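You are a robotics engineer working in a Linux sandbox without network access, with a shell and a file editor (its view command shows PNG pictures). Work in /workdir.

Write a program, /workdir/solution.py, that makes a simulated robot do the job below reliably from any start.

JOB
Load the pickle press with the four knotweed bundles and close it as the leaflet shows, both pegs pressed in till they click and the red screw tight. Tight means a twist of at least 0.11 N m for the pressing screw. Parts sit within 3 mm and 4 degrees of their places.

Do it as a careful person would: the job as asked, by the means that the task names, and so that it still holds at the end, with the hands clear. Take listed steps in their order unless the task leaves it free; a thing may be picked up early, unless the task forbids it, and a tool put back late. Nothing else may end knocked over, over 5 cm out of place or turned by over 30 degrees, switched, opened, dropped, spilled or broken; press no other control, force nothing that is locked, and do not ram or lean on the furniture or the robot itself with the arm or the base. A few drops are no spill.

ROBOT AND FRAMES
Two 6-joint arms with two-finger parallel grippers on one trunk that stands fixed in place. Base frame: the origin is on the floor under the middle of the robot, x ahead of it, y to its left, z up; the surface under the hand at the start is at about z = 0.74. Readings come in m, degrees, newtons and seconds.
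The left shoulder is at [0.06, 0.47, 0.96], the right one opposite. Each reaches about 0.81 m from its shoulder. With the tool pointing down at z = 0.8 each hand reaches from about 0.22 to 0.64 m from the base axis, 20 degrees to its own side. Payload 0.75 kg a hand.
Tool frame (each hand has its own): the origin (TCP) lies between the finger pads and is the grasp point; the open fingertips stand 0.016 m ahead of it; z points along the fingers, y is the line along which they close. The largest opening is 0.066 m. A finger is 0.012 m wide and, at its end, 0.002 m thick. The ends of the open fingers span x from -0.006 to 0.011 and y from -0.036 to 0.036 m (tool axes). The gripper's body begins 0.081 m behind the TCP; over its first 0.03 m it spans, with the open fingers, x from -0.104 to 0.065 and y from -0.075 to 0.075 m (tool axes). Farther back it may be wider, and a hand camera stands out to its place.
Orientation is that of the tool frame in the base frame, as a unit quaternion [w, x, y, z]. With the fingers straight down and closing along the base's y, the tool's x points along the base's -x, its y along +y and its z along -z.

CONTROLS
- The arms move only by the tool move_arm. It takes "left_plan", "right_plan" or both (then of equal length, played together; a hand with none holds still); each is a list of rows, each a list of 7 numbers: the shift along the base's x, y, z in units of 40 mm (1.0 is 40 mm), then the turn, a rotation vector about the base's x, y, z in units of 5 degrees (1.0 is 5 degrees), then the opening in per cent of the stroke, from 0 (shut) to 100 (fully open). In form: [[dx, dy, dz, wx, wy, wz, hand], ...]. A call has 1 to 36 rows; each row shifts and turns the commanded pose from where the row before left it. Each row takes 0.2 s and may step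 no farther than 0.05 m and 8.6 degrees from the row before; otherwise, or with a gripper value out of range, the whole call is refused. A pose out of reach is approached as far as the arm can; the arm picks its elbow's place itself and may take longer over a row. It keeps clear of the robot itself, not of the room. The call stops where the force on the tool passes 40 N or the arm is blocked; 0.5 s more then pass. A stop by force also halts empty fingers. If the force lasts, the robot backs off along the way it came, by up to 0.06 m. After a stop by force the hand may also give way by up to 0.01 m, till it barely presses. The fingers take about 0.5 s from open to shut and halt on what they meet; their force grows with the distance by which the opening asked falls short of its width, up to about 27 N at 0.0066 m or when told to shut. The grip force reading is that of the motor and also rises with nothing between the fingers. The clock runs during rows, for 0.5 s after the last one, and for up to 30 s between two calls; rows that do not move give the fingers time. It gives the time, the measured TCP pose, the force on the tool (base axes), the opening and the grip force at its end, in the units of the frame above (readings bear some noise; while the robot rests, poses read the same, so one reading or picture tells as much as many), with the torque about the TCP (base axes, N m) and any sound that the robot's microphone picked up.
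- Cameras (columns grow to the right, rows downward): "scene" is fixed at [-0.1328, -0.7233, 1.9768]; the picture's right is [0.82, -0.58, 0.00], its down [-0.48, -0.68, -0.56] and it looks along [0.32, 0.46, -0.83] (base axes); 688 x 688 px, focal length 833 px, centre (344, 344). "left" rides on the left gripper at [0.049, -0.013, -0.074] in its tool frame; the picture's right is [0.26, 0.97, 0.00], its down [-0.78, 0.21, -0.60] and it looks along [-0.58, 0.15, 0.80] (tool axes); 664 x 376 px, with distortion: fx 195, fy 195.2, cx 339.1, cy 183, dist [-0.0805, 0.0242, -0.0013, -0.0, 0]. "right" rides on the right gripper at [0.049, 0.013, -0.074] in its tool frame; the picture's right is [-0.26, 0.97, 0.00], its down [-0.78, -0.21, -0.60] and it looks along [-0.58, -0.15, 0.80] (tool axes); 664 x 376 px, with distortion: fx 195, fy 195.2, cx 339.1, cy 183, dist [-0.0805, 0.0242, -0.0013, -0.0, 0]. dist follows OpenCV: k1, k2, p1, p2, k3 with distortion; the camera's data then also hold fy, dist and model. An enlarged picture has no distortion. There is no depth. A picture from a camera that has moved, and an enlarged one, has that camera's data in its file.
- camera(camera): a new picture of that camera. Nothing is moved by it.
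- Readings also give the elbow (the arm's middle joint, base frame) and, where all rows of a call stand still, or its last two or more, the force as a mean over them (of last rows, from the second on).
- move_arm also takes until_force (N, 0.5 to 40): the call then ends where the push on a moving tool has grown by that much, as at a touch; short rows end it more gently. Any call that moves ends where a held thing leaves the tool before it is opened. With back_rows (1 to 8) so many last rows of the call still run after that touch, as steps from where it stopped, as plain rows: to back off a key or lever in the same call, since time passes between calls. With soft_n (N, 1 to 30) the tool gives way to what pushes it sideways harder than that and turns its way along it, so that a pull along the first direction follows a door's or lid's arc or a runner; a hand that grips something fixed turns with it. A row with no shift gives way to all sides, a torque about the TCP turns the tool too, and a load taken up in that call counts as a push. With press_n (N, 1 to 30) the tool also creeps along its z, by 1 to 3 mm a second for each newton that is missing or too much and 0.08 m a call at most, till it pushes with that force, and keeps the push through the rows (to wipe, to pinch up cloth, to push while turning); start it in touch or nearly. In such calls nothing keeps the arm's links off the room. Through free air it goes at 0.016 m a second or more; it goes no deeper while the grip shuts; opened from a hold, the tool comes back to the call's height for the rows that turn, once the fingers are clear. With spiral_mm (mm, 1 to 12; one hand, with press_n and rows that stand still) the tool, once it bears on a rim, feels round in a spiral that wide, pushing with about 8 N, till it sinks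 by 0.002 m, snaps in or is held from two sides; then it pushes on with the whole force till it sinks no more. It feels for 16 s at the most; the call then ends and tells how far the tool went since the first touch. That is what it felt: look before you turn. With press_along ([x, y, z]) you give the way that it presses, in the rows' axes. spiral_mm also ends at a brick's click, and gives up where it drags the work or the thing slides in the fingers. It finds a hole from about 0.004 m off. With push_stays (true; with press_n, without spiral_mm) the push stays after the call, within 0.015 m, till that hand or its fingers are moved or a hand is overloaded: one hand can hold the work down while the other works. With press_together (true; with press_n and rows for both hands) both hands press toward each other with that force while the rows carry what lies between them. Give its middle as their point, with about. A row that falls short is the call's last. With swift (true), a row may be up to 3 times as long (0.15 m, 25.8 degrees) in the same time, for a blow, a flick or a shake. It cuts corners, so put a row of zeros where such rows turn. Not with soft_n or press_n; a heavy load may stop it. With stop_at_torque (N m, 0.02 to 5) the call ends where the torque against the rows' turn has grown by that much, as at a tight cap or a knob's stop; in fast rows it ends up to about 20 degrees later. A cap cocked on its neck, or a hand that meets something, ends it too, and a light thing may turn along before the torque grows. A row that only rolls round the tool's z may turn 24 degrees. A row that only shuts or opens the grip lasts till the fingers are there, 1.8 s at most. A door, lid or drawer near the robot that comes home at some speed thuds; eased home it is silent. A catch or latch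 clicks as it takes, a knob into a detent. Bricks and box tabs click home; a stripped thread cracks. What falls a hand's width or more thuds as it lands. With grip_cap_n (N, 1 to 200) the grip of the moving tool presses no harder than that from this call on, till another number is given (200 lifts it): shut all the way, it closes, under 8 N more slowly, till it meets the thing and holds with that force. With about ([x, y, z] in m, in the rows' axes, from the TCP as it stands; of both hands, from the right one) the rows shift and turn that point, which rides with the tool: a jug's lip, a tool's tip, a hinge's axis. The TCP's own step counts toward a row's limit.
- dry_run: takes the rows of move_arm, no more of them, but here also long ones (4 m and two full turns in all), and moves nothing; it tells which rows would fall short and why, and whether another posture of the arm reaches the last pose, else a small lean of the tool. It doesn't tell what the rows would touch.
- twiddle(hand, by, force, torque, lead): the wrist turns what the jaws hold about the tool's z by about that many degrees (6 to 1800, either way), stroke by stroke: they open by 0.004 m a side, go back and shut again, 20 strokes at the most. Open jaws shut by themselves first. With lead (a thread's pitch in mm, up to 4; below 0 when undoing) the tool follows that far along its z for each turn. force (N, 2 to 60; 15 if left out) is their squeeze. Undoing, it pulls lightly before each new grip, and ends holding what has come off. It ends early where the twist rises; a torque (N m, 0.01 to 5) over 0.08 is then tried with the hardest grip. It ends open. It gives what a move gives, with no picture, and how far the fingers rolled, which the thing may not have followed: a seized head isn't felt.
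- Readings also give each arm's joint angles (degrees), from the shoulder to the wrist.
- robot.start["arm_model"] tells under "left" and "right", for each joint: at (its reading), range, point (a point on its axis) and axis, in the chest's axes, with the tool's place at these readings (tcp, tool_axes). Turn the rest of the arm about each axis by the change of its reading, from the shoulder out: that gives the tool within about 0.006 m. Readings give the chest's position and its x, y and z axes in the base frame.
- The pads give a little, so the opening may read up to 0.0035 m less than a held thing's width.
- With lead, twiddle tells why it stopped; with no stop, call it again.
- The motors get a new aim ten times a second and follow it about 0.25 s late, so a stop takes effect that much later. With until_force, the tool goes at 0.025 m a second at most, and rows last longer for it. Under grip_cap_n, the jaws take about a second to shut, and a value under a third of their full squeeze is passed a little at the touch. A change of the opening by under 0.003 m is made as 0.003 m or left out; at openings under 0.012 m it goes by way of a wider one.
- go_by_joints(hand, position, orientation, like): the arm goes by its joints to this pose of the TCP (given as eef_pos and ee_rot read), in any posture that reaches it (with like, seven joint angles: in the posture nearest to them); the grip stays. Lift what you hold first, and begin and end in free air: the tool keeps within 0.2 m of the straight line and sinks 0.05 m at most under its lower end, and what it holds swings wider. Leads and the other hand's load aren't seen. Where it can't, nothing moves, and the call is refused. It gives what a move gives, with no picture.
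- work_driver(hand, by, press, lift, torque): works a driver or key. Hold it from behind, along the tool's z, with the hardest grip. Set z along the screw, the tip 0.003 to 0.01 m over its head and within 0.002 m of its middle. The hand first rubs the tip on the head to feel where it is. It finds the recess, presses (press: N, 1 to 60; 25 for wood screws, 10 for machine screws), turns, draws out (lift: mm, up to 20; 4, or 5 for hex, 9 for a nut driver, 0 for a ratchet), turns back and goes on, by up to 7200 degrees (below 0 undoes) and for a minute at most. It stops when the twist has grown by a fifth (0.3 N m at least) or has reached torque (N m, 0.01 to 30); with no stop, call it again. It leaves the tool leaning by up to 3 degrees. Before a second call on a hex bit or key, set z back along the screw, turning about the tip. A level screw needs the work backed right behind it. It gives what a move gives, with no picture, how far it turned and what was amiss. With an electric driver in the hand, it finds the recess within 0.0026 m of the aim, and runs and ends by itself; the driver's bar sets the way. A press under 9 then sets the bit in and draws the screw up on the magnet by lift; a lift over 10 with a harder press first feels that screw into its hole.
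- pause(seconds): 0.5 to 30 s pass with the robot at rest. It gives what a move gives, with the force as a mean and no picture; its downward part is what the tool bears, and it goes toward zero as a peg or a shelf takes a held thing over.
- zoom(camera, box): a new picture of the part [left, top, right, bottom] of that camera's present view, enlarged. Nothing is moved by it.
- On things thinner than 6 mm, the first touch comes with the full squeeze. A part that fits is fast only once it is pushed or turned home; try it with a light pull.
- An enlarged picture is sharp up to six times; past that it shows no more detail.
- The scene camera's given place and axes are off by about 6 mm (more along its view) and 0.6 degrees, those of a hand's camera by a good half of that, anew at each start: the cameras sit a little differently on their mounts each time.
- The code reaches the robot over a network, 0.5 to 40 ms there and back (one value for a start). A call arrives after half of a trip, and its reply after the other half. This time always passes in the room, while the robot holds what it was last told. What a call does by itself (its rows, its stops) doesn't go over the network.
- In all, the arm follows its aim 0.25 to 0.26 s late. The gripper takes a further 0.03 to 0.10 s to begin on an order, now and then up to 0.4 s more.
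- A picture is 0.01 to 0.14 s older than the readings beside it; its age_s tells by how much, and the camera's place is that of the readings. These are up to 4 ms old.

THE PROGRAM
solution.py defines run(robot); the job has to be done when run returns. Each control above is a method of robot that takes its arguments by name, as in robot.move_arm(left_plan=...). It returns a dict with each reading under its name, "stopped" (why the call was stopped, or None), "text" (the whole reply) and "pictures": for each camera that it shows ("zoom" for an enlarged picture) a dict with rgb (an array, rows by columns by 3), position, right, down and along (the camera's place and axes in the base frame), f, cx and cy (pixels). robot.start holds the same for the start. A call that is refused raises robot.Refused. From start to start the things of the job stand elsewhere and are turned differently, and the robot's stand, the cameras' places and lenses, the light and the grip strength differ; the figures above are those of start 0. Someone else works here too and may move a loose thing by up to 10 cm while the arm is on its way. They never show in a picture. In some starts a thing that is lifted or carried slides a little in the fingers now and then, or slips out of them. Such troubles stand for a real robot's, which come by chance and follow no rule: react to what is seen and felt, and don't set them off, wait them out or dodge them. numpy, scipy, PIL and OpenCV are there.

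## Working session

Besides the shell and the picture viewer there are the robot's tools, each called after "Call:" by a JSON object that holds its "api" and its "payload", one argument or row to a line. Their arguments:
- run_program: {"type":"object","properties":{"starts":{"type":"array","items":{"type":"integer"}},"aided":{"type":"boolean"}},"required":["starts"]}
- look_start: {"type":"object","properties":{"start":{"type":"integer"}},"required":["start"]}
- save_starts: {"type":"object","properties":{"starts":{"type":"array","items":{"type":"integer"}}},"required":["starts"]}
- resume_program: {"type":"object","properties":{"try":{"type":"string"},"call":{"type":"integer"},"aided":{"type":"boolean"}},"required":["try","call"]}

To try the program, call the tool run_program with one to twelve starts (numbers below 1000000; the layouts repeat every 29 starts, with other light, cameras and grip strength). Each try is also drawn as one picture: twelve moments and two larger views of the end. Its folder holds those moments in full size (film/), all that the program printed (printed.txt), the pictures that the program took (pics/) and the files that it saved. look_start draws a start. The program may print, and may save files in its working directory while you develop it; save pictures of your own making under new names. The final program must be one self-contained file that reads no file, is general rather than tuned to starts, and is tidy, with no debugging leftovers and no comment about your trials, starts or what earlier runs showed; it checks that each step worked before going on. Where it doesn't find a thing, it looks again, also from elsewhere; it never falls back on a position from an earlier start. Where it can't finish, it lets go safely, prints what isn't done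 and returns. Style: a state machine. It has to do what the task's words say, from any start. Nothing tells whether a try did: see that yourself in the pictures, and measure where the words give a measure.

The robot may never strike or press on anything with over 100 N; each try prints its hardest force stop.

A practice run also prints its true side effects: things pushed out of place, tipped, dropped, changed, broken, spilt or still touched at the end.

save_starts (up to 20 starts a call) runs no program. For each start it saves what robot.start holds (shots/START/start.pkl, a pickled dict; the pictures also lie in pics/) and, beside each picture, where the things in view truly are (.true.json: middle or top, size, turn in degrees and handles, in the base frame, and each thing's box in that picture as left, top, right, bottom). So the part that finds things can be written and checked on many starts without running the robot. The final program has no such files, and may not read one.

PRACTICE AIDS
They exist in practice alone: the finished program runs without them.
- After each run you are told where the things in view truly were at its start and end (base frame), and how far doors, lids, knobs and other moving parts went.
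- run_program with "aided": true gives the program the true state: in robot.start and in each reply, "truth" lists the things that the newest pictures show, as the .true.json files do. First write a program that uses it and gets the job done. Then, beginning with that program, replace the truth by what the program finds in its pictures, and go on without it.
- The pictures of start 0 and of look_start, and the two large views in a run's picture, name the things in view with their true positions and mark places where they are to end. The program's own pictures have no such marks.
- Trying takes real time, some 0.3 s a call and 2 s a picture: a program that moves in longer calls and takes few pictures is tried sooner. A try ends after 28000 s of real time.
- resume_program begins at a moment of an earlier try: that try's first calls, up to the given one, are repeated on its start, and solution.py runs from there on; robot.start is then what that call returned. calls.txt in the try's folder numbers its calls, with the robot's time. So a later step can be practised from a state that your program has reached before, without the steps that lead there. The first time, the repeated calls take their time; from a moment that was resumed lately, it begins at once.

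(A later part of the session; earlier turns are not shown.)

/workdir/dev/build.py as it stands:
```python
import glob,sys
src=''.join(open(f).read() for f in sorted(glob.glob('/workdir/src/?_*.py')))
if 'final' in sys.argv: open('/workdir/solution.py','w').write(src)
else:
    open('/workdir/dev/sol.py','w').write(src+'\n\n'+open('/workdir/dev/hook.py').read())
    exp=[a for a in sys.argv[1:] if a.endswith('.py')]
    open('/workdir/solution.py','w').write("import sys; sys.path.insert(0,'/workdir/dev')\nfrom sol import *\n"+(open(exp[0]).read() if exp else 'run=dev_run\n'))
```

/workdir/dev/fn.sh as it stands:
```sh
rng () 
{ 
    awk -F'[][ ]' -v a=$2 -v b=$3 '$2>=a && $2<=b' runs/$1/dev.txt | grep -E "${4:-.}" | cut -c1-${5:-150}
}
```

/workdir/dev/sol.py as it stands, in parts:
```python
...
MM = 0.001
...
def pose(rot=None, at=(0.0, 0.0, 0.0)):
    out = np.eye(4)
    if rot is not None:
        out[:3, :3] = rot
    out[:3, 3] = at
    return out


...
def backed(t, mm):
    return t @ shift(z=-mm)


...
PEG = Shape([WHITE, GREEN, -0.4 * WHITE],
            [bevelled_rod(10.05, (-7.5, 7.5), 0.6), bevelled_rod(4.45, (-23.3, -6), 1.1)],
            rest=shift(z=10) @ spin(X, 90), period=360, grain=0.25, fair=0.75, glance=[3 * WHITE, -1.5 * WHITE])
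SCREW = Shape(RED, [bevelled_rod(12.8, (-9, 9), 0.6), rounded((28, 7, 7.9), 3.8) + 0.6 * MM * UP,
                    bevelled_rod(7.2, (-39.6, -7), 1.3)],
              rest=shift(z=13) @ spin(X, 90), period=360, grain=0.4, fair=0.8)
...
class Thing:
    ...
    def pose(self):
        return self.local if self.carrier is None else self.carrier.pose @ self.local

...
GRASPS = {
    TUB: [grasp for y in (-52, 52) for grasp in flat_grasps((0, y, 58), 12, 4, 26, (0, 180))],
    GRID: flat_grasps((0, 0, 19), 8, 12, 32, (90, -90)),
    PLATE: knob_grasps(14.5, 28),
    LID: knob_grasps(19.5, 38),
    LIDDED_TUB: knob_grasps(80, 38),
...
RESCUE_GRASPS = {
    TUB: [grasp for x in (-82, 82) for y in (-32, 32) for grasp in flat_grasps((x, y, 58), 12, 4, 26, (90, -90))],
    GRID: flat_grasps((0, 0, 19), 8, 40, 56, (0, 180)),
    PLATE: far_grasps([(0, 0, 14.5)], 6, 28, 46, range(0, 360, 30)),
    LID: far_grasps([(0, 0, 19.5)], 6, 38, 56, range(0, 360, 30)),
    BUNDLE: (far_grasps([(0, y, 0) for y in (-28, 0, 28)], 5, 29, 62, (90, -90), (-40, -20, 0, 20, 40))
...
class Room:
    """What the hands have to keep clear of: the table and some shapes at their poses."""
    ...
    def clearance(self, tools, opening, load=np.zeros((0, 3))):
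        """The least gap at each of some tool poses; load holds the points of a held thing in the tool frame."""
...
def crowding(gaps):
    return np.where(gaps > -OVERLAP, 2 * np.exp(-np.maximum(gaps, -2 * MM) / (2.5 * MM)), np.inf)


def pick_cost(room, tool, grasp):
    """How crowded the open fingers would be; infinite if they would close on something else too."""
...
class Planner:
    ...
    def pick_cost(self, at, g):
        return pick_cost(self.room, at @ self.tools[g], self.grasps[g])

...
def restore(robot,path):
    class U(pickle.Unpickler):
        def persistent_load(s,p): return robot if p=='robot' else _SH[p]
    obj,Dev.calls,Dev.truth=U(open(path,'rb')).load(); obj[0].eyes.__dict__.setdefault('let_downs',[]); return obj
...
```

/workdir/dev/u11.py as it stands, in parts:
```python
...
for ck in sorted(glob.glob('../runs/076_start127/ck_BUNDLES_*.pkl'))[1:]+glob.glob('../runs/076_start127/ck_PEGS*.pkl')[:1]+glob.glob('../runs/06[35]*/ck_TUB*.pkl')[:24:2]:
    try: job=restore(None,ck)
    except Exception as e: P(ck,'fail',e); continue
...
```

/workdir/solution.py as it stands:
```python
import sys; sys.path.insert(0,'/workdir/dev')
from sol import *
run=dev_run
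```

```bash
cd /workdir/dev; grep -n -A22 "^def restore" hook.py; sed -i 's/job=restore(None,ck)$/job=restore(None,ck)[0]/' u11.py; python3 u11.py
```

```text
80:def restore(robot,path):
81-    class U(pickle.Unpickler):
82-        def persistent_load(s,p): return robot if p=='robot' else _SH[p]
83-    obj,Dev.calls,Dev.truth=U(open(path,'rb')).load(); obj[0].eyes.__dict__.setdefault('let_downs',[]); return obj
84-def rel(tub,t):
85-    T=inverse(tub.pose)@t.pose
86-    return '%s yaw %.1f tilt %.1f'%((T[:3,3]*1000).round(1),(yaw_of(T)+90)%180-90,angle_between(T[:3,2],UP))
87-def _tw(a,b): return (twist_to(a,b)*np.r_[[1000]*3,[57.3]*3]).round(1)
88-wrap_method(Arm,'grip',lambda s,r,o: say('grip',s.side,'%.1f -> %.1f'%(o*1000,r*1000),s.reply[s.side+'_grasp_force']))
89-wrap_method(Worker,'line',lambda s,r,h,t: say('line',h.name,h.pose[:3,3].round(4)*1000,'lag',(h.arm.lag()*1000).round(1),'F',h.arm.reply[h.name+'_ft_force'],'w %.1f'%(h.arm.width*1000)))
90-wrap_method(Worker,'settle',lambda s,r,h,*a,**k: say('settle',h.name,'lag',(h.arm.lag()*1000).round(1),'trim',h.arm.trim.round(1)))
91-wrap_method(Worker,'travel',lambda s,r,h,t: say('travel',h.name,t[:3,3].round(3),'q',h.arm.posture.round(),'bias',_tw(np.eye(4),h.local)))
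92-wrap_method(Worker,'take',lambda s,r,p,t,*a: say('TOOK',t.name,p.hand.name,'yaw lean roll',*ylr(p.grasp,t.shape),'cost %.1f'%p.cost))
93-wrap_method(Worker,'see_load',lambda s,r,c,h: say('inhand',c.name,r,_tw(inverse(h.grasp.tool),h.load.local)))
94-def photo(w,name,at,r=.12,tag='photo'):
95-    cam=w.scene if name=='scene' else [h for h in w.hands if h.name==name][0]
96-    b=cam.box_around(at+block(1000*r,1000*r,500*r))
97-    if b is not None: snap(cam.view(b),[],tag)
98-def all_things():
99-    return [Thing(n,s) for n,s in [('leaflet',LEAFLET),('bboard',BUNDLE_BOARD),('pboard',PRESS_BOARD),('tub',TUB),('lid',LID),('grid',GRID),('plate',PLATE),('screw',SCREW)]+[('bundle%d'%i,BUNDLE) for i in range(4)]+[('peg%d'%i,PEG) for i in range(2)]]
100-
101-_absorb=Map.absorb
102-def _ab(s,fit,*a): Dev.absorbed=fit; _absorb(s,fit,*a)
076_start127/ck_BUNDLES_183.pkl ['bundle*:R 14->0 (1.0x)']
076_start127/ck_BUNDLES_253.pkl ['bundle:G 6->0 (1.1x)', 'bundle:R 34->0 (1.1x)', 'bundle*:R 14->0 (1.0x)']
076_start127/ck_BUNDLES_300.pkl ['bundle*:G 8->2 (1.1x)', 'bundle*:R 22->2 (1.0x)', 'bundle*:R 15->0 (1.0x)']
076_start127/ck_BUNDLES_352.pkl ['bundle*:G 8->2 (1.1x)', 'bundle*:R 22->2 (1.0x)']
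076_start127/ck_BUNDLES_398.pkl []
076_start127/ck_PEGS_500.pkl []
065_start112/ck_TUB_70.pkl ['peg:R 84->12 (1.1x)']
063_start68/ck_TUB_37.pkl ['bundle:R 327->325 (3.2x)']
065_start100/ck_TUB_141.pkl []
065_start100/ck_TUB_148.pkl []
065_start111/ck_TUB_92.pkl ['screw:R 161->160 (1.9x)']
063_start62/ck_TUB_42.pkl ['bundle:R 277->276 (3.3x)', 'bundle:R 316->315 (3.1x)', 'peg:R 112->53 (1.3x)']
065_start110/ck_TUB_33.pkl ['screw:R 118->111 (1.5x)']
063_start69/ck_TUB_71.pkl []
063_start75/ck_TUB_33.pkl ['peg:R 224->223 (2.8x)']
065_start88/ck_TUB_64.pkl ['screw:G 47->42 (1.2x)', 'screw:R 87->85 (1.2x)']
065_start92/ck_TUB_62.pkl []
063_start64/ck_TUB_368.pkl ['bundle:R 396->395 (2.8x)', 'peg:R 62->32 (1.2x)']
```

```bash
cd /workdir/dev; cat > u12.py <<'E'
import builtins,glob,time,sys,collections
from sol import *
import sol
P=builtins.print
def old(room,tool,grasp): return crowding(room.clearance(np.array([backed(tool, mm) for mm in (0, 10, 25)]), grasp.opening).min())
names={id(v):k for k,v in vars(sol).items() if isinstance(v,Shape)}
for ck in ['065_start112/ck_TUB_70.pkl','063_start62/ck_TUB_42.pkl','063_start64/ck_TUB_368.pkl','065_start88/ck_TUB_64.pkl']:
    job=restore(None,'../runs/'+ck)[0]
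    for thing in job.things:
        if thing.shape not in (PEG,SCREW) or not thing.known: continue
        for gr in (GRASPS[thing.shape],RESCUE_GRASPS[thing.shape]):
            room=job.room(thing); c=collections.Counter(); depth=[]
            for g in gr:
                tool=thing.pose@g.tool
                if np.isfinite(old(room,tool,g)) and np.isinf(pick_cost(room,tool,g)):
                    worst=min((Room([o]).clearance(tool[None],mm*MM)[0],names[id(o[0])],mm) for o in room.obstacles for mm in range(int(g.width/MM)+3,int(g.opening/MM),3))
                    t=min(Room([]).clearance(tool[None],mm*MM)[0] for mm in range(int(g.width/MM)+3,int(g.opening/MM),3))
                    c[worst[1] if t>-0.0015 else 'TABLE']+=1; depth.append(worst[0]/MM)
            if c: P(ck,thing.name,thing.pose[:3,3].round(3),dict(c),np.round(np.percentile(depth,[0,50,100]),1))
E
python3 u12.py; grep -n -A22 "^def fingers" ../src/b_shapes.py
```

```text
065_start112/ck_TUB_70.pkl peg [ 0.47 -0.32  0.76] {'PRESS_BOARD': 72} [-9.1 -6.4 -1.7]
063_start62/ck_TUB_42.pkl peg [ 0.34 -0.35  0.76] {'PRESS_BOARD': 59} [-5.9 -4.4 -1.5]
063_start64/ck_TUB_368.pkl peg [ 0.48 -0.38  0.76] {'PRESS_BOARD': 30} [-5.7 -3.7 -1.5]
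065_start88/ck_TUB_64.pkl screw [ 0.45 -0.43  0.76] {'PRESS_BOARD': 5} [-3.3 -2.9 -2. ]
065_start88/ck_TUB_64.pkl screw [ 0.45 -0.43  0.76] {'PRESS_BOARD': 2} [-2.4 -2.2 -2. ]
165:def fingers(width, backs=(0, 64), margin=0.0):
166-    """The two fingers in the tool frame at an opening (m), between two distances from their tips."""
167-    pieces = []
168-    for side in (1, -1):
169-        corners = []
170-        for back in (backs[0] - margin, backs[1]):
171-            inner = width / 2 / MM
172-            for x in (-2.1 - 0.32 * back - margin, 7.7 + 0.218 * back + margin):
173-                for y in (inner + 0.083 * back - margin, inner + 1.64 + 0.4 * back + margin):
174-                    corners.append([x, side * y, 16 - back])
175-        pieces.append(np.array(corners) * MM)
176-    return pieces
177-
178-
179-def finger_distance(points, width):
180-    """Distance from points in the tool frame to the fingers at an opening, or a little less."""
181-    x, side, back = points[..., 0], abs(points[..., 1]) - width / 2, 16 * MM - points[..., 2]
182-    return np.max([(side - 1.64 * MM - 0.4 * back) / 1.08, 0.083 * back - side, x - 7.7 * MM - 0.218 * back,
183-                   -x - 2.1 * MM - 0.32 * back, -back, back - 64 * MM], axis=0)
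184-
185-
186-def finger_roots(width):
187-    inner = width / 2 / MM
```

```bash
cd /workdir; python3 dev/build.py final; cp solution.py dev/final_v4.py; python3 dev/build.py
```

```text
(no output)
```

Call:
{"api": "run_program", "payload": {
  "starts": [126,128,133,134,135,136,137,138,139,140],
  "aided": true
}}

```text
start 126: the program ran to its end; ended at 1758 s after 1221 calls; force stops 0; side effects: none; picture: runs/079_start126/film.png
truly, at the start (base frame, m): pickle press tub middle [0.458, -0.007, 0.773], turned -175.0 degrees; drain grid middle [0.461, 0.217, 0.761], turned -2.0 degrees; knotweed bundle middle [0.384, 0.342, 0.762], turned 0.0 degrees; knotweed bundle middle [0.438, 0.345, 0.762], turned -4.0 degrees; knotweed bundle middle [0.492, 0.339, 0.762], turned -1.0 degrees; knotweed bundle middle [0.611, 0.324, 0.754], turned -10.0 degrees; pressing plate middle [0.411, -0.163, 0.758], turned 4.0 degrees; pickle press lid middle [0.419, -0.283, 0.761], turned 4.0 degrees; locking peg middle [0.335, -0.518, 0.75], turned 83.0 degrees; locking peg middle [0.638, -0.266, 0.75], turned -149.0 degrees; pressing screw middle [0.411, -0.449, 0.753], turned 82.0 degrees; pickle press board middle [0.418, -0.267, 0.754], turned -86.0 degrees; knotweed bundle board middle [0.463, 0.279, 0.744], turned -92.0 degrees; pickle press leaflet middle [0.725, 0.01, 0.873], turned -90.0 degrees
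truly, at the end (base frame, m): pickle press tub middle [0.346, 0.038, 0.773], turned -82.0 degrees; drain grid middle [0.346, 0.037, 0.757], turned 99.0 degrees; knotweed bundle middle [0.355, 0.014, 0.762], turned -82.0 degrees; knotweed bundle middle [0.342, 0.101, 0.762], turned -79.0 degrees; knotweed bundle middle [0.36, -0.021, 0.762], turned -80.0 degrees; pressing plate middle [0.347, 0.038, 0.786], turned -82.0 degrees; pickle press lid middle [0.346, 0.038, 0.813], turned 98.0 degrees; locking peg middle [0.332, 0.133, 0.811], turned -154.0 degrees; locking peg middle [0.36, -0.057, 0.811], turned -159.0 degrees; pressing screw middle [0.346, 0.038, 0.821], turned 116.0 degrees; pickle press board middle [0.418, -0.267, 0.754], turned -86.0 degrees
[1221] The press is loaded and closed, both pegs have clicked and the screw is tight.

start 128: the program ran to its end; ended at 1089 s after 757 calls; force stops 0; side effects: none; picture: runs/079_start128/film.png
truly, at the start (base frame, m): pickle press tub middle [0.42, 0.105, 0.773], turned -92.0 degrees; drain grid middle [0.468, 0.291, 0.761], turned 172.0 degrees; knotweed bundle middle [0.299, 0.48, 0.762], turned 13.0 degrees; knotweed bundle middle [0.372, 0.443, 0.762], turned -3.0 degrees; knotweed bundle middle [0.426, 0.439, 0.762], turned 0.0 degrees; knotweed bundle middle [0.526, 0.482, 0.759], turned 60.0 degrees; pressing plate middle [0.416, -0.084, 0.758], turned -1.0 degrees; pickle press lid middle [0.414, -0.204, 0.761], turned -1.0 degrees; locking peg middle [0.658, -0.265, 0.75], turned -114.0 degrees; locking peg middle [0.379, -0.338, 0.758], turned 57.0 degrees; pressing screw middle [0.5, -0.419, 0.753], turned 150.0 degrees; pickle press board middle [0.414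, -0.188, 0.754], turned -91.0 degrees; pickle press leaflet middle [0.679, 0.08, 0.873], turned -91.0 degrees; knotweed bundle board middle [0.399, 0.378, 0.744], turned -91.0 degrees
truly, at the end (base frame, m): pickle press tub middle [0.358, 0.092, 0.773], turned 180.0 degrees; drain grid middle [0.357, 0.092, 0.757], turned -180.0 degrees; knotweed bundle middle [0.333, 0.092, 0.762], turned 0.0 degrees; knotweed bundle middle [0.418, 0.091, 0.762], turned 180.0 degrees; knotweed bundle middle [0.296, 0.094, 0.762], turned 0.0 degrees; knotweed bundle middle [0.379, 0.092, 0.762], turned 180.0 degrees; pressing plate middle [0.357, 0.092, 0.786], turned -1.0 degrees; pickle press lid middle [0.359, 0.092, 0.813], turned -1.0 degrees; locking peg middle [0.262, 0.092, 0.811], turned -66.0 degrees; locking peg middle [0.454, 0.091, 0.811], turned -59.0 degrees; pressing screw middle [0.359, 0.092, 0.821], turned -180.0 degrees; pickle press board middle [0.414, -0.188, 0.754], turned -91.0 degrees; knotweed bundle board middle [0.399, 0.378, 0.744], turned -91.0 degrees
[757] The press is loaded and closed, both pegs have clicked and the screw is tight.

start 133: the program ran to its end; ended at 1176 s after 849 calls; force stops 0; side effects: none; picture: runs/079_start133/film.png
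truly, at the start (base frame, m): pickle press tub middle [0.509, 0.115, 0.773], turned 34.0 degrees; drain grid middle [0.51, 0.316, 0.761], turned 0.0 degrees; knotweed bundle middle [0.429, 0.438, 0.762], turned 2.0 degrees; knotweed bundle middle [0.483, 0.443, 0.762], turned -2.0 degrees; knotweed bundle middle [0.537, 0.439, 0.762], turned 1.0 degrees; knotweed bundle middle [0.648, 0.352, 0.754], turned -162.0 degrees; pressing plate middle [0.468, -0.081, 0.758], turned 3.0 degrees; pickle press lid middle [0.474, -0.201, 0.761], turned 3.0 degrees; locking peg middle [0.356, -0.282, 0.751], turned 133.0 degrees; locking peg middle [0.456, -0.275, 0.758], turned 82.0 degrees; pressing screw middle [0.584, -0.412, 0.753], turned 14.0 degrees; pickle press board middle [0.473, -0.185, 0.754], turned -87.0 degrees; knotweed bundle board middle [0.51, 0.378, 0.744], turned -90.0 degrees
truly, at the end (base frame, m): pickle press tub middle [0.438, 0.1, 0.773], turned -17.0 degrees; drain grid middle [0.436, 0.099, 0.757], turned -17.0 degrees; knotweed bundle middle [0.495, 0.082, 0.762], turned 164.0 degrees; knotweed bundle middle [0.381, 0.119, 0.762], turned -15.0 degrees; knotweed bundle middle [0.46, 0.094, 0.762], turned -18.0 degrees; knotweed bundle middle [0.416, 0.107, 0.762], turned 164.0 degrees; pressing plate middle [0.439, 0.101, 0.786], turned -17.0 degrees; pickle press lid middle [0.439, 0.099, 0.813], turned -17.0 degrees; locking peg middle [0.347, 0.127, 0.811], turned -142.0 degrees; locking peg middle [0.53, 0.071, 0.811], turned -165.0 degrees; pressing screw middle [0.439, 0.099, 0.821], turned 123.0 degrees
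[849] The press is loaded and closed, both pegs have clicked and the screw is tight.

start 134: the program ran to its end; ended at 1323 s after 936 calls; force stops 0; side effects: none; picture: runs/079_start134/film.png
truly, at the start (base frame, m): pickle press tub middle [0.389, -0.025, 0.773], turned 13.0 degrees; drain grid middle [0.41, 0.216, 0.761], turned 0.0 degrees; knotweed bundle middle [0.355, 0.464, 0.754], turned -124.0 degrees; knotweed bundle middle [0.383, 0.343, 0.762], turned -2.0 degrees; knotweed bundle middle [0.437, 0.339, 0.762], turned 1.0 degrees; knotweed bundle middle [0.491, 0.341, 0.762], turned -3.0 degrees; pressing plate middle [0.383, -0.195, 0.758], turned -1.0 degrees; pickle press lid middle [0.38, -0.315, 0.761], turned -1.0 degrees; locking peg middle [0.498, -0.152, 0.758], turned -11.0 degrees; locking peg middle [0.639, -0.459, 0.75], turned 124.0 degrees; pressing screw middle [0.336, -0.464, 0.755], turned 22.0 degrees; pickle press board middle [0.381, -0.299, 0.754], turned -91.0 degrees; knotweed bundle board middle [0.41, 0.278, 0.744], turned -90.0 degrees; pickle press leaflet middle [0.675, 0.047, 0.873], turned -92.0 degrees
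truly, at the end (base frame, m): pickle press tub middle [0.343, 0.053, 0.773], turned -10.0 degrees; drain grid middle [0.342, 0.053, 0.757], turned -10.0 degrees; knotweed bundle middle [0.402, 0.042, 0.762], turned -11.0 degrees; knotweed bundle middle [0.284, 0.065, 0.762], turned -12.0 degrees; knotweed bundle middle [0.365, 0.05, 0.762], turned 171.0 degrees; knotweed bundle middle [0.32, 0.058, 0.762], turned -11.0 degrees; pressing plate middle [0.343, 0.053, 0.786], turned 169.0 degrees; pickle press lid middle [0.342, 0.053, 0.813], turned 169.0 degrees; locking peg middle [0.437, 0.036, 0.811], turned -129.0 degrees; locking peg middle [0.248, 0.071, 0.811], turned -79.0 degrees; pressing screw middle [0.342, 0.053, 0.821], turned -175.0 degrees; pickle press board middle [0.381, -0.299, 0.754], turned -91.0 degrees; knotweed bundle board middle [0.41, 0.278, 0.744], turned -90.0 degrees
[936] The press is loaded and closed, both pegs have clicked and the screw is tight.

start 135: the program ran to its end; ended at 1244 s after 806 calls; force stops 0; side effects: none; picture: runs/079_start135/film.png
truly, at the start (base frame, m): pickle press tub middle [0.482, -0.003, 0.773], turned 176.0 degrees; drain grid middle [0.548, 0.185, 0.761], turned -98.0 degrees; knotweed bundle middle [0.429, 0.225, 0.762], turned 169.0 degrees; knotweed bundle middle [0.473, 0.342, 0.762], turned 0.0 degrees; knotweed bundle middle [0.527, 0.34, 0.762], turned 3.0 degrees; knotweed bundle middle [0.397, 0.099, 0.754], turned 102.0 degrees; pressing plate middle [0.495, -0.169, 0.758], turned 0.0 degrees; pickle press lid middle [0.496, -0.289, 0.761], turned 0.0 degrees; locking peg middle [0.58, -0.392, 0.758], turned -124.0 degrees; locking peg middle [0.495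, -0.41, 0.758], turned 118.0 degrees; pressing screw middle [0.425, -0.435, 0.761], turned 174.0 degrees; knotweed bundle board middle [0.502, 0.278, 0.744], turned -88.0 degrees; pickle press board middle [0.496, -0.273, 0.754], turned -90.0 degrees
truly, at the end (base frame, m): pickle press tub middle [0.394, 0.043, 0.773], turned 84.0 degrees; drain grid middle [0.395, 0.041, 0.757], turned -96.0 degrees; knotweed bundle middle [0.397, 0.066, 0.762], turned -95.0 degrees; knotweed bundle middle [0.389, -0.017, 0.762], turned 85.0 degrees; knotweed bundle middle [0.391, 0.02, 0.762], turned 85.0 degrees; knotweed bundle middle [0.401, 0.102, 0.762], turned 85.0 degrees; pressing plate middle [0.394, 0.043, 0.786], turned -96.0 degrees; pickle press lid middle [0.394, 0.043, 0.813], turned 84.0 degrees; locking peg middle [0.385, -0.053, 0.811], turned 177.0 degrees; locking peg middle [0.403, 0.138, 0.812], turned -168.0 degrees; pressing screw middle [0.394, 0.043, 0.821], turned 175.0 degrees
[806] The press is loaded and closed, both pegs have clicked and the screw is tight.

start 136: the program ran to its end; ended at 1133 s after 817 calls; force stops 0; side effects: none; picture: runs/079_start136/film.png
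truly, at the start (base frame, m): pickle press tub middle [0.428, 0.071, 0.773], turned -170.0 degrees; drain grid middle [0.374, 0.247, 0.76], turned 100.0 degrees; knotweed bundle middle [0.518, 0.357, 0.762], turned 82.0 degrees; knotweed bundle middle [0.383, 0.443, 0.762], turned -2.0 degrees; knotweed bundle middle [0.437, 0.439, 0.762], turned 1.0 degrees; knotweed bundle middle [0.329, 0.562, 0.754], turned 86.0 degrees; pressing plate middle [0.413, -0.079, 0.758], turned -2.0 degrees; pickle press lid middle [0.408, -0.199, 0.761], turned -2.0 degrees; locking peg middle [0.4, -0.288, 0.758], turned -112.0 degrees; locking peg middle [0.289, -0.271, 0.752], turned -179.0 degrees; pressing screw middle [0.31, -0.428, 0.753], turned 44.0 degrees; pickle press board middle [0.409, -0.183, 0.754], turned -92.0 degrees; knotweed bundle board middle [0.41, 0.378, 0.744], turned -90.0 degrees; pickle press leaflet middle [0.675, 0.11, 0.873], turned -90.0 degrees
truly, at the end (base frame, m): pickle press tub middle [0.355, 0.058, 0.773], turned -180.0 degrees; drain grid middle [0.355, 0.058, 0.757], turned -180.0 degrees; knotweed bundle middle [0.331, 0.06, 0.762], turned 1.0 degrees; knotweed bundle middle [0.293, 0.059, 0.762], turned 1.0 degrees; knotweed bundle middle [0.377, 0.059, 0.762], turned -179.0 degrees; knotweed bundle middle [0.415, 0.058, 0.762], turned -179.0 degrees; pressing plate middle [0.355, 0.059, 0.786], turned 0.0 degrees; pickle press lid middle [0.356, 0.057, 0.813], turned 0.0 degrees; locking peg middle [0.451, 0.058, 0.811], turned -113.0 degrees; locking peg middle [0.259, 0.058, 0.811], turned -84.0 degrees; pressing screw middle [0.356, 0.057, 0.821], turned 110.0 degrees; pickle press board middle [0.408, -0.183, 0.754], turned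 -92.0 degrees; knotweed bundle board middle [0.41, 0.378, 0.744], turned -90.0 degrees
[817] The press is loaded and closed, both pegs have clicked and the screw is tight.

start 137: the program ran to its end; ended at 1868 s after 1279 calls; force stops 0; side effects: none; picture: runs/079_start137/film.png
truly, at the start (base frame, m): pickle press tub middle [0.485, 0.041, 0.773], turned 144.0 degrees; drain grid middle [0.438, 0.232, 0.761], turned -16.0 degrees; knotweed bundle middle [0.358, 0.468, 0.76], turned 21.0 degrees; knotweed bundle middle [0.429, 0.395, 0.762], turned 1.0 degrees; knotweed bundle middle [0.483, 0.393, 0.762], turned 4.0 degrees; knotweed bundle middle [0.579, 0.432, 0.759], turned 40.0 degrees; pressing plate middle [0.46, -0.139, 0.758], turned 0.0 degrees; pickle press lid middle [0.46, -0.259, 0.761], turned 0.0 degrees; locking peg middle [0.575, -0.346, 0.758], turned 142.0 degrees; locking peg middle [0.612, -0.226, 0.75], turned 90.0 degrees; pressing screw middle [0.433, -0.467, 0.753], turned 175.0 degrees; pickle press board middle [0.46, -0.243, 0.754], turned -90.0 degrees; knotweed bundle board middle [0.46, 0.331, 0.744], turned -87.0 degrees
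truly, at the end (base frame, m): pickle press tub middle [0.347, 0.251, 0.773], turned 77.0 degrees; drain grid middle [0.348, 0.252, 0.757], turned 78.0 degrees; knotweed bundle middle [0.361, 0.312, 0.762], turned -102.0 degrees; knotweed bundle middle [0.332, 0.19, 0.762], turned 77.0 degrees; knotweed bundle middle [0.34, 0.229, 0.762], turned -102.0 degrees; pressing plate middle [0.347, 0.251, 0.786], turned -103.0 degrees; pickle press lid middle [0.347, 0.251, 0.813], turned -103.0 degrees; locking peg middle [0.368, 0.345, 0.811], turned -125.0 degrees; locking peg middle [0.326, 0.157, 0.811], turned -87.0 degrees; pressing screw middle [0.347, 0.251, 0.821], turned -14.0 degrees; pickle press board middle [0.46, -0.243, 0.754], turned -90.0 degrees
[1279] The press is loaded and closed, both pegs have clicked and the screw is tight.

start 138: the program ran to its end; ended at 1395 s after 1027 calls; force stops 0; side effects: none; picture: runs/079_start138/film.png
truly, at the start (base frame, m): pickle press tub middle [0.464, 0.025, 0.773], turned 16.0 degrees; drain grid middle [0.46, 0.266, 0.761], turned 0.0 degrees; knotweed bundle middle [0.59, 0.305, 0.754], turned -9.0 degrees; knotweed bundle middle [0.433, 0.393, 0.762], turned -2.0 degrees; knotweed bundle middle [0.491, 0.373, 0.762], turned 164.0 degrees; knotweed bundle middle [0.505, 0.508, 0.754], turned 35.0 degrees; pressing plate middle [0.442, -0.137, 0.758], turned 0.0 degrees; pickle press lid middle [0.443, -0.257, 0.761], turned 0.0 degrees; locking peg middle [0.606, -0.458, 0.75], turned 121.0 degrees; locking peg middle [0.298, -0.433, 0.75], turned -75.0 degrees; pressing screw middle [0.66, -0.346, 0.753], turned -123.0 degrees; pickle press board middle [0.443, -0.241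, 0.754], turned -90.0 degrees; knotweed bundle board middle [0.46, 0.328, 0.744], turned -90.0 degrees; pickle press leaflet middle [0.729, 0.02, 0.873], turned -96.0 degrees
truly, at the end (base frame, m): pickle press tub middle [0.35, 0.045, 0.773], turned -89.0 degrees; drain grid middle [0.35, 0.043, 0.757], turned 91.0 degrees; knotweed bundle middle [0.351, 0.069, 0.762], turned 91.0 degrees; knotweed bundle middle [0.352, -0.015, 0.762], turned 91.0 degrees; knotweed bundle middle [0.35, 0.022, 0.762], turned 91.0 degrees; knotweed bundle middle [0.35, 0.105, 0.762], turned 91.0 degrees; pressing plate middle [0.351, 0.045, 0.786], turned -90.0 degrees; pickle press lid middle [0.35, 0.045, 0.813], turned 90.0 degrees; locking peg middle [0.349, 0.141, 0.811], turned -150.0 degrees; locking peg middle [0.351, -0.051, 0.811], turned -87.0 degrees; pressing screw middle [0.35, 0.045, 0.821], turned -179.0 degrees; pickle press board middle [0.443, -0.241, 0.754], turned -90.0 degrees
[1027] The press is loaded and closed, both pegs have clicked and the screw is tight.

start 139: the program ran to its end; ended at 1266 s after 917 calls; force stops 0; side effects: none; picture: runs/079_start139/film.png
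truly, at the start (base frame, m): pickle press tub middle [0.434, 0.075, 0.773], turned 32.0 degrees; drain grid middle [0.46, 0.266, 0.761], turned 0.0 degrees; knotweed bundle middle [0.375, 0.437, 0.762], turned -175.0 degrees; knotweed bundle middle [0.433, 0.393, 0.762], turned -2.0 degrees; knotweed bundle middle [0.487, 0.389, 0.762], turned 1.0 degrees; knotweed bundle middle [0.609, 0.334, 0.758], turned -127.0 degrees; pressing plate middle [0.437, -0.112, 0.758], turned 4.0 degrees; pickle press lid middle [0.444, -0.232, 0.761], turned 4.0 degrees; locking peg middle [0.612, -0.179, 0.75], turned 48.0 degrees; locking peg middle [0.616, -0.37, 0.75], turned 114.0 degrees; pressing screw middle [0.405, -0.358, 0.761], turned 10.0 degrees; pickle press board middle [0.443, -0.216, 0.754], turned -86.0 degrees; knotweed bundle board middle [0.46, 0.328, 0.744], turned -90.0 degrees; pickle press leaflet middle [0.725, 0.06, 0.873], turned -90.0 degrees
truly, at the end (base frame, m): pickle press tub middle [0.397, 0.06, 0.773], turned -1.0 degrees; drain grid middle [0.395, 0.061, 0.757], turned -1.0 degrees; knotweed bundle middle [0.42, 0.06, 0.762], turned 180.0 degrees; knotweed bundle middle [0.456, 0.06, 0.762], turned 179.0 degrees; knotweed bundle middle [0.335, 0.063, 0.762], turned -2.0 degrees; knotweed bundle middle [0.373, 0.061, 0.762], turned -2.0 degrees; pressing plate middle [0.396, 0.059, 0.786], turned -1.0 degrees; pickle press lid middle [0.397, 0.06, 0.813], turned -1.0 degrees; locking peg middle [0.493, 0.059, 0.811], turned -102.0 degrees; locking peg middle [0.301, 0.061, 0.811], turned -107.0 degrees; pressing screw middle [0.397, 0.06, 0.821], turned 121.0 degrees; pickle press board middle [0.443, -0.216, 0.754], turned -86.0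 degrees
[917] The press is loaded and closed, both pegs have clicked and the screw is tight.

start 140: the program ran to its end; ended at 1187 s after 799 calls; force stops 0; side effects: none; picture: runs/079_start140/film.png
truly, at the start (base frame, m): pickle press tub middle [0.513, 0.064, 0.773], turned 98.0 degrees; drain grid middle [0.46, 0.266, 0.761], turned 0.0 degrees; knotweed bundle middle [0.383, 0.424, 0.762], turned -4.0 degrees; knotweed bundle middle [0.433, 0.393, 0.762], turned -2.0 degrees; knotweed bundle middle [0.487, 0.389, 0.762], turned 1.0 degrees; knotweed bundle middle [0.345, 0.099, 0.754], turned 108.0 degrees; pressing plate middle [0.449, -0.15, 0.758], turned -1.0 degrees; pickle press lid middle [0.447, -0.27, 0.761], turned -1.0 degrees; locking peg middle [0.479, -0.428, 0.75], turned -65.0 degrees; locking peg middle [0.625, -0.357, 0.75], turned 118.0 degrees; pressing screw middle [0.533, -0.444, 0.753], turned -163.0 degrees; pickle press board middle [0.447, -0.254, 0.754], turned -91.0 degrees; knotweed bundle board middle [0.46, 0.328, 0.744], turned -90.0 degrees
truly, at the end (base frame, m): pickle press tub middle [0.395, 0.063, 0.773], turned 165.0 degrees; drain grid middle [0.396, 0.063, 0.757], turned -16.0 degrees; knotweed bundle middle [0.417, 0.058, 0.762], turned 165.0 degrees; knotweed bundle middle [0.337, 0.08, 0.762], turned -14.0 degrees; knotweed bundle middle [0.374, 0.07, 0.762], turned -15.0 degrees; knotweed bundle middle [0.455, 0.048, 0.762], turned 166.0 degrees; pressing plate middle [0.395, 0.064, 0.786], turned -16.0 degrees; pickle press lid middle [0.395, 0.063, 0.813], turned -16.0 degrees; locking peg middle [0.303, 0.089, 0.811], turned -132.0 degrees; locking peg middle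 [0.488, 0.038, 0.811], turned -106.0 degrees; pressing screw middle [0.395, 0.063, 0.821], turned 120.0 degrees; pickle press board middle [0.447, -0.254, 0.754], turned -91.0 degrees
[799] The press is loaded and closed, both pegs have clicked and the screw is tight.
```

```bash
cd /workdir; cp dev/final_v3.py solution.py; for s in 126 128 133 134 135 136 137 138 139 140; do echo "== $s"; grep -E "PRINT|STOP" runs/079_start$s/dev.txt | grep -v "torque\|The press is" | sed 's/PRINT Trying to //' | cut -c1-130; grep REVIEW runs/079_start$s/dev.txt | grep bundle | tail -4 | sed 's/REVIEW//; s/tilt [0-9.]*//g; s/bundle//' | cut -c1-110; done
```

```text
== 126
[161 158] find the parts: not found: screw
[181 185] stand the tub within easy reach: the tub is not where it was
[220 273] stand the tub within easy reach: the tub is not where it was
[371 472] lay the four bundles on the grid: the bundle is not where it was
[439 549] lay the four bundles on the grid: the bundle does not sit in its place
[544 695] lay the four bundles on the grid: the bundle is not where it was
[695 916] stand the tub within easy reach: the tub met something on the way down
[703 930] stand the tub within easy reach: the tub met something on the way down
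[711 946] stand the tub within easy reach: the tub met something on the way down
[712 948] STOP stopped in row 4 (left hand): the held thing left the tool; the commanded pose is now the measured one
[713 949] stand the tub within easy reach: the tub slipped out of the fingers
[749 1027] STOP stopped in row 5 (right hand): the held thing left the tool; the commanded pose is now the measured one
[750 1028] put the plate on the bundles: the plate slipped out of the fingers
[782 1074] STOP stopped in row 3 (right hand): the held thing left the tool; the commanded pose is now the measured one
[783 1074] put the plate on the bundles: the plate slipped out of the fingers
[666 873]  True  [21.9 -0.  21.7] yaw 1.5  TRUE [22.1  0.1 22. ] yaw 1 
[668 873]  True  [-23.3   0.6  21.7] yaw 0.9  TRUE [-23.1   0.   22. ] yaw 1 
[670 873]  True  [60.1 -0.2 21.7] yaw 1.0  TRUE [60.2 -0.2 22. ] yaw 1 
[672 873]  True  [-60.2  -0.7  21.7] yaw 0.0  TRUE [-60.4  -1.7  22. ] yaw 0 
== 128
[365 490]  True  [22.7 -0.3 21.7] yaw 0.2  TRUE [22.  0. 22.] yaw 0 
[367 490]  True  [-23.4  -0.3  21.7] yaw 0.5  TRUE [-24.   0.  22.] yaw 1 
[369 490]  True  [-60.9   0.7  21.7] yaw 0.6  TRUE [-62.   1.  22.] yaw 1 
[371 490]  True  [60.5 -0.5 21.7] yaw 0.5  TRUE [60.  0. 22.] yaw 0 
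== 133
[233 291] lay the four bundles on the grid: the bundle does not sit in its place
[468 585]  True  [21.6  0.4 21.7] yaw -0.5  TRUE [21.8  0.8 22. ] yaw 0 
[470 585]  True  [-23.8  -0.1  21.7] yaw 1.1  TRUE [-24.   -0.4  22. ] yaw 1 
[472 585]  True  [60.  -0.7 21.5] yaw 0.1  TRUE [59.1 -0.8 22. ] yaw 1 
[474 585]  True  [-60.7   0.6  21.7] yaw 1.8  TRUE [-61.    0.1  22. ] yaw 2 
== 134
[547 724] STOP stopped in row 5 (right hand): the held thing left the tool; the commanded pose is now the measured one
[548 724] put the lid on: the lid slipped out of the fingers
[466 615]  True  [-23.7   0.8  21.7] yaw -0.1  TRUE [-23.1   0.8  22. ] yaw 0 
[468 615]  True  [22.1  0.4 21.7] yaw 0.9  TRUE [22.   1.2 22. ] yaw 1 
[470 615]  True  [-59.5   0.5  21.7] yaw -0.9  TRUE [-59.1   0.9  22. ] yaw -1 
[472 615]  True  [60.8 -0.6 21.7] yaw -0.4  TRUE [61.1 -0.8 22. ] yaw -1 
== 135
[156 248] put the grid into the tub: the grid does not come to its place
[429 642]  True  [58.9 -0.3 21.7] yaw 0.2  TRUE [59.  0. 22.] yaw 0 
[431 642]  True  [23.5 -0.4 21.7] yaw 0.5  TRUE [24.  -0.6 22. ] yaw 1 
[433 642]  True  [-60.7  -1.2  21.7] yaw 0.4  TRUE [-61.   -1.1  22. ] yaw 1 
[435 642]  True  [-23.4   0.8  21.7] yaw 0.1  TRUE [-23.    0.6  22. ] yaw 0 
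== 136
[142 171] put the grid into the tub: the grid caught on the tub
[258 314] lay the four bundles on the grid: the bundle does not sit in its place
[571 755] press both pegs in till they click: the peg is not where it was
[416 538]  True  [60.4 -0.9 21.7] yaw 0.1  TRUE [61. -1. 22.] yaw 0 
[418 538]  True  [-23.7   1.5  21.7] yaw 0.9  TRUE [-23.   1.  22.] yaw 1 
[420 538]  True  [22.6  0.5 21.7] yaw 0.7  TRUE [23.  1. 22.] yaw 1 
[422 538]  True  [-61.2   0.3  21.7] yaw 1.0  TRUE [-61.   0.  22.] yaw 1 
== 137
[256 360] lay the four bundles on the grid: the bundle does not sit in its place
[298 417] lay the four bundles on the grid: the bundle does not sit in its place
[561 788] lay the four bundles on the grid: the bundle is not to be made out in the fingers
[573 796] lay the four bundles on the grid: the tub is not where it was
[584 813] lay the four bundles on the grid: the tub is not where it was
[847 1157] STOP stopped in row 4 (right hand): the held thing left the tool; the commanded pose is now the measured one
[848 1158] put the plate on the bundles: the plate slipped out of the fingers
[822 1123]  True  [23.1  0.  21.7] yaw -0.1  TRUE [23.5 -0.9 22. ] yaw 0 
[824 1123]  False  [-62.9   1.3  21.8] yaw -1.3  TRUE [-62.    0.2  22. ] yaw 1 
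[826 1123]  True  [62.2  0.  21.7] yaw 0.5  TRUE [63.  -0.1 22. ] yaw 1 
[831 1130]  True  [-62.    0.8  21.7] yaw -1.5  TRUE [-62.    0.2  22. ] yaw 1 
== 138
[216 287] lay the four bundles on the grid: the bundle does not sit in its place
[705 935] press both pegs in till they click: the fingers met something on the way to the peg
[844 1110] press both pegs in till they click: the peg did not find its hole
[532 687]  True  [-23.3  -0.2  21.7] yaw -0.2  TRUE [-24.   -0.4  22. ] yaw 0 
[534 687]  True  [-59.9  -0.2  21.7] yaw 0.4  TRUE [-60.  -0.  22.] yaw 0 
[536 687]  True  [60.5  0.1 21.7] yaw 0.9  TRUE [60.  0. 22.] yaw 0 
[538 687]  True  [23.1 -0.7 21.7] yaw -0.7  TRUE [22.  -0.6 22. ] yaw 0 
== 139
[428 545] lay the four bundles on the grid: the bundle does not sit in its place
[455 589] lay the four bundles on the grid: the left arm cannot follow the way
[731 954] press both pegs in till they click: the peg is not where it was
[562 721]  True  [-23.2   0.5  21.7] yaw -0.8  TRUE [-23.    0.6  22. ] yaw -1 
[564 721]  True  [23.1  0.5 21.7] yaw 0.8  TRUE [23.   0.4 22. ] yaw 1 
[566 721]  True  [-61.2   2.   21.7] yaw -0.6  TRUE [-61.    1.9  22. ] yaw -1 
[568 721]  True  [58.9  0.6 21.7] yaw -0.2  TRUE [59.  1. 22.] yaw 0 
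== 140
[254 360] lay the four bundles on the grid: the bundle does not sit in its place
[424 608]  True  [-22.1   0.4  21.7] yaw 0.8  TRUE [-22.1   0.2  22. ] yaw 1 
[426 608]  True  [-61.5  -0.5  21.7] yaw 0.8  TRUE [-61.7  -1.1  22. ] yaw 1 
[428 608]  True  [61.5  0.7 21.7] yaw 1.8  TRUE [60.7  0.8 22. ] yaw 2 
[430 608]  True  [22.8  0.4 21.6] yaw 0.5  TRUE [21.8  0.8 22. ] yaw 1 
```

```bash
cd /workdir; . dev/fn.sh; rng 079_start126 150 230 "SITE|PRINT|TOOK|FOUND|STATE|UNSEEN" 150; echo ...; rng 079_start126 535 560 "SITE|PRINT|TOOK|FOUND|STATE|UNSEEN|tub" 170; echo ...;  rng 079_start126 660 745 "SITE|PRINT|TOOK|FOUND|STATE|UNSEEN|inhand|lowered|direct|relay|ALL|STOP" 170
```

```text
[161 158] PRINT Trying to find the parts: not found: screw
[161 158] STATE SURVEY t 489 cpu 107
[168 168] FOUND scene screw [ 0.38 -0.45  0.75] err [-47.5   4.2  -0. ] yaw -1.0
[168 168] STATE TUB t 515 cpu 114
[171 185]   UNSEEN left tub
[181 185] PRINT Trying to stand the tub within easy reach: the tub is not where it was
[207 208] STATE TUB t 770 cpu 183
[213 273]   UNSEEN right tub
[220 273] PRINT Trying to stand the tub within easy reach: the tub is not where it was
[228 285] FOUND scene tub [0.34 0.01 0.74] err [-35.7   4.6   0. ] yaw -1.3
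[228 285] STATE TUB t 833 cpu 199
[228 285] SITE [0.34 0.01] 5.0
[228 285] STATE GRID t 844 cpu 203
...
[539 695]   UNSEEN left bundle
[544 695] PRINT Trying to lay the four bundles on the grid: the bundle is not where it was
...
[661 859] ALL G(-1.0 0.1 4 y1 t0) B(-23.1 0.0 22 y1 t0) B(60.2 -0.2 22 y1 t0) B(22.1 0.1 22 y1 t0) B(-60.4 -1.7 22 y0 t0)
[661 859] STATE BUNDLES t 1379 cpu 350
[666 873] ALL G(-1.0 0.1 4 y1 t0) B(-23.1 0.0 22 y1 t0) B(60.2 -0.2 22 y1 t0) B(22.1 0.1 22 y1 t0) B(-60.4 -1.7 22 y0 t0)
[668 873] ALL G(-1.0 0.1 4 y1 t0) B(-23.1 0.0 22 y1 t0) B(60.2 -0.2 22 y1 t0) B(22.1 0.1 22 y1 t0) B(-60.4 -1.7 22 y0 t0)
[670 873] ALL G(-1.0 0.1 4 y1 t0) B(-23.1 0.0 22 y1 t0) B(60.2 -0.2 22 y1 t0) B(22.1 0.1 22 y1 t0) B(-60.4 -1.7 22 y0 t0)
[672 873] ALL G(-1.0 0.1 4 y1 t0) B(-23.1 0.0 22 y1 t0) B(60.2 -0.2 22 y1 t0) B(22.1 0.1 22 y1 t0) B(-60.4 -1.7 22 y0 t0)
[672 873] STATE TUB t 1392 cpu 356
[672 873] direct 0.8
[687 902] inhand left True [-0.7 -0.5  1.  -2.2  0.5 -0.2]
[687 902] TOOK tub left yaw lean roll -180 0 0 cost 0.8
[687 902] direct 0.3
[689 906]   UNSEEN left tub
[689 906] inhand left False [ 0.  0. -0.  0.  0.  0.]
[692 911]   UNSEEN left tub
[692 911] inhand left False [ 0.  0. -0.  0.  0.  0.]
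[694 914] lowered 10.1
[695 916] PRINT Trying to stand the tub within easy reach: the tub met something on the way down
[695 916] STATE TUB t 1412 cpu 361
[696 916]   UNSEEN left tub
[696 916] inhand left False [ 0.  0. -0.  0.  0.  0.]
[696 916] direct 0.9
[698 922]   UNSEEN left tub
[698 922] inhand left False [ 0.  0. -0.  0.  0.  0.]
[701 927]   UNSEEN left tub
[701 927] inhand left False [ 0.  0. -0.  0.  0.  0.]
[702 929] lowered 13.2
[703 930] PRINT Trying to stand the tub within easy reach: the tub met something on the way down
[703 930] STATE TUB t 1423 cpu 364
[704 930]   UNSEEN left tub
[704 930] inhand left False [ 0.  0. -0.  0.  0.  0.]
[704 930] direct 0.6
[706 938]   UNSEEN left tub
[706 938] inhand left False [ 0.  0. -0.  0.  0.  0.]
[709 942]   UNSEEN left tub
[709 942] inhand left False [ 0.  0. -0.  0.  0.  0.]
[710 944] lowered 13.5
[711 946] PRINT Trying to stand the tub within easy reach: the tub met something on the way down
[711 946] STATE TUB t 1434 cpu 367
[711 946] direct 1.0
[712 948] STOP stopped in row 4 (left hand): the held thing left the tool; the commanded pose is now the measured one
[713 949] PRINT Trying to stand the tub within easy reach: the tub slipped out of the fingers
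[735 962] STATE TUB t 1501 cpu 413
[735 962] SITE [0.33 0.05] 99.0
[735 962] STATE PLATE t 1502 cpu 414
[735 962] direct 1.6
```

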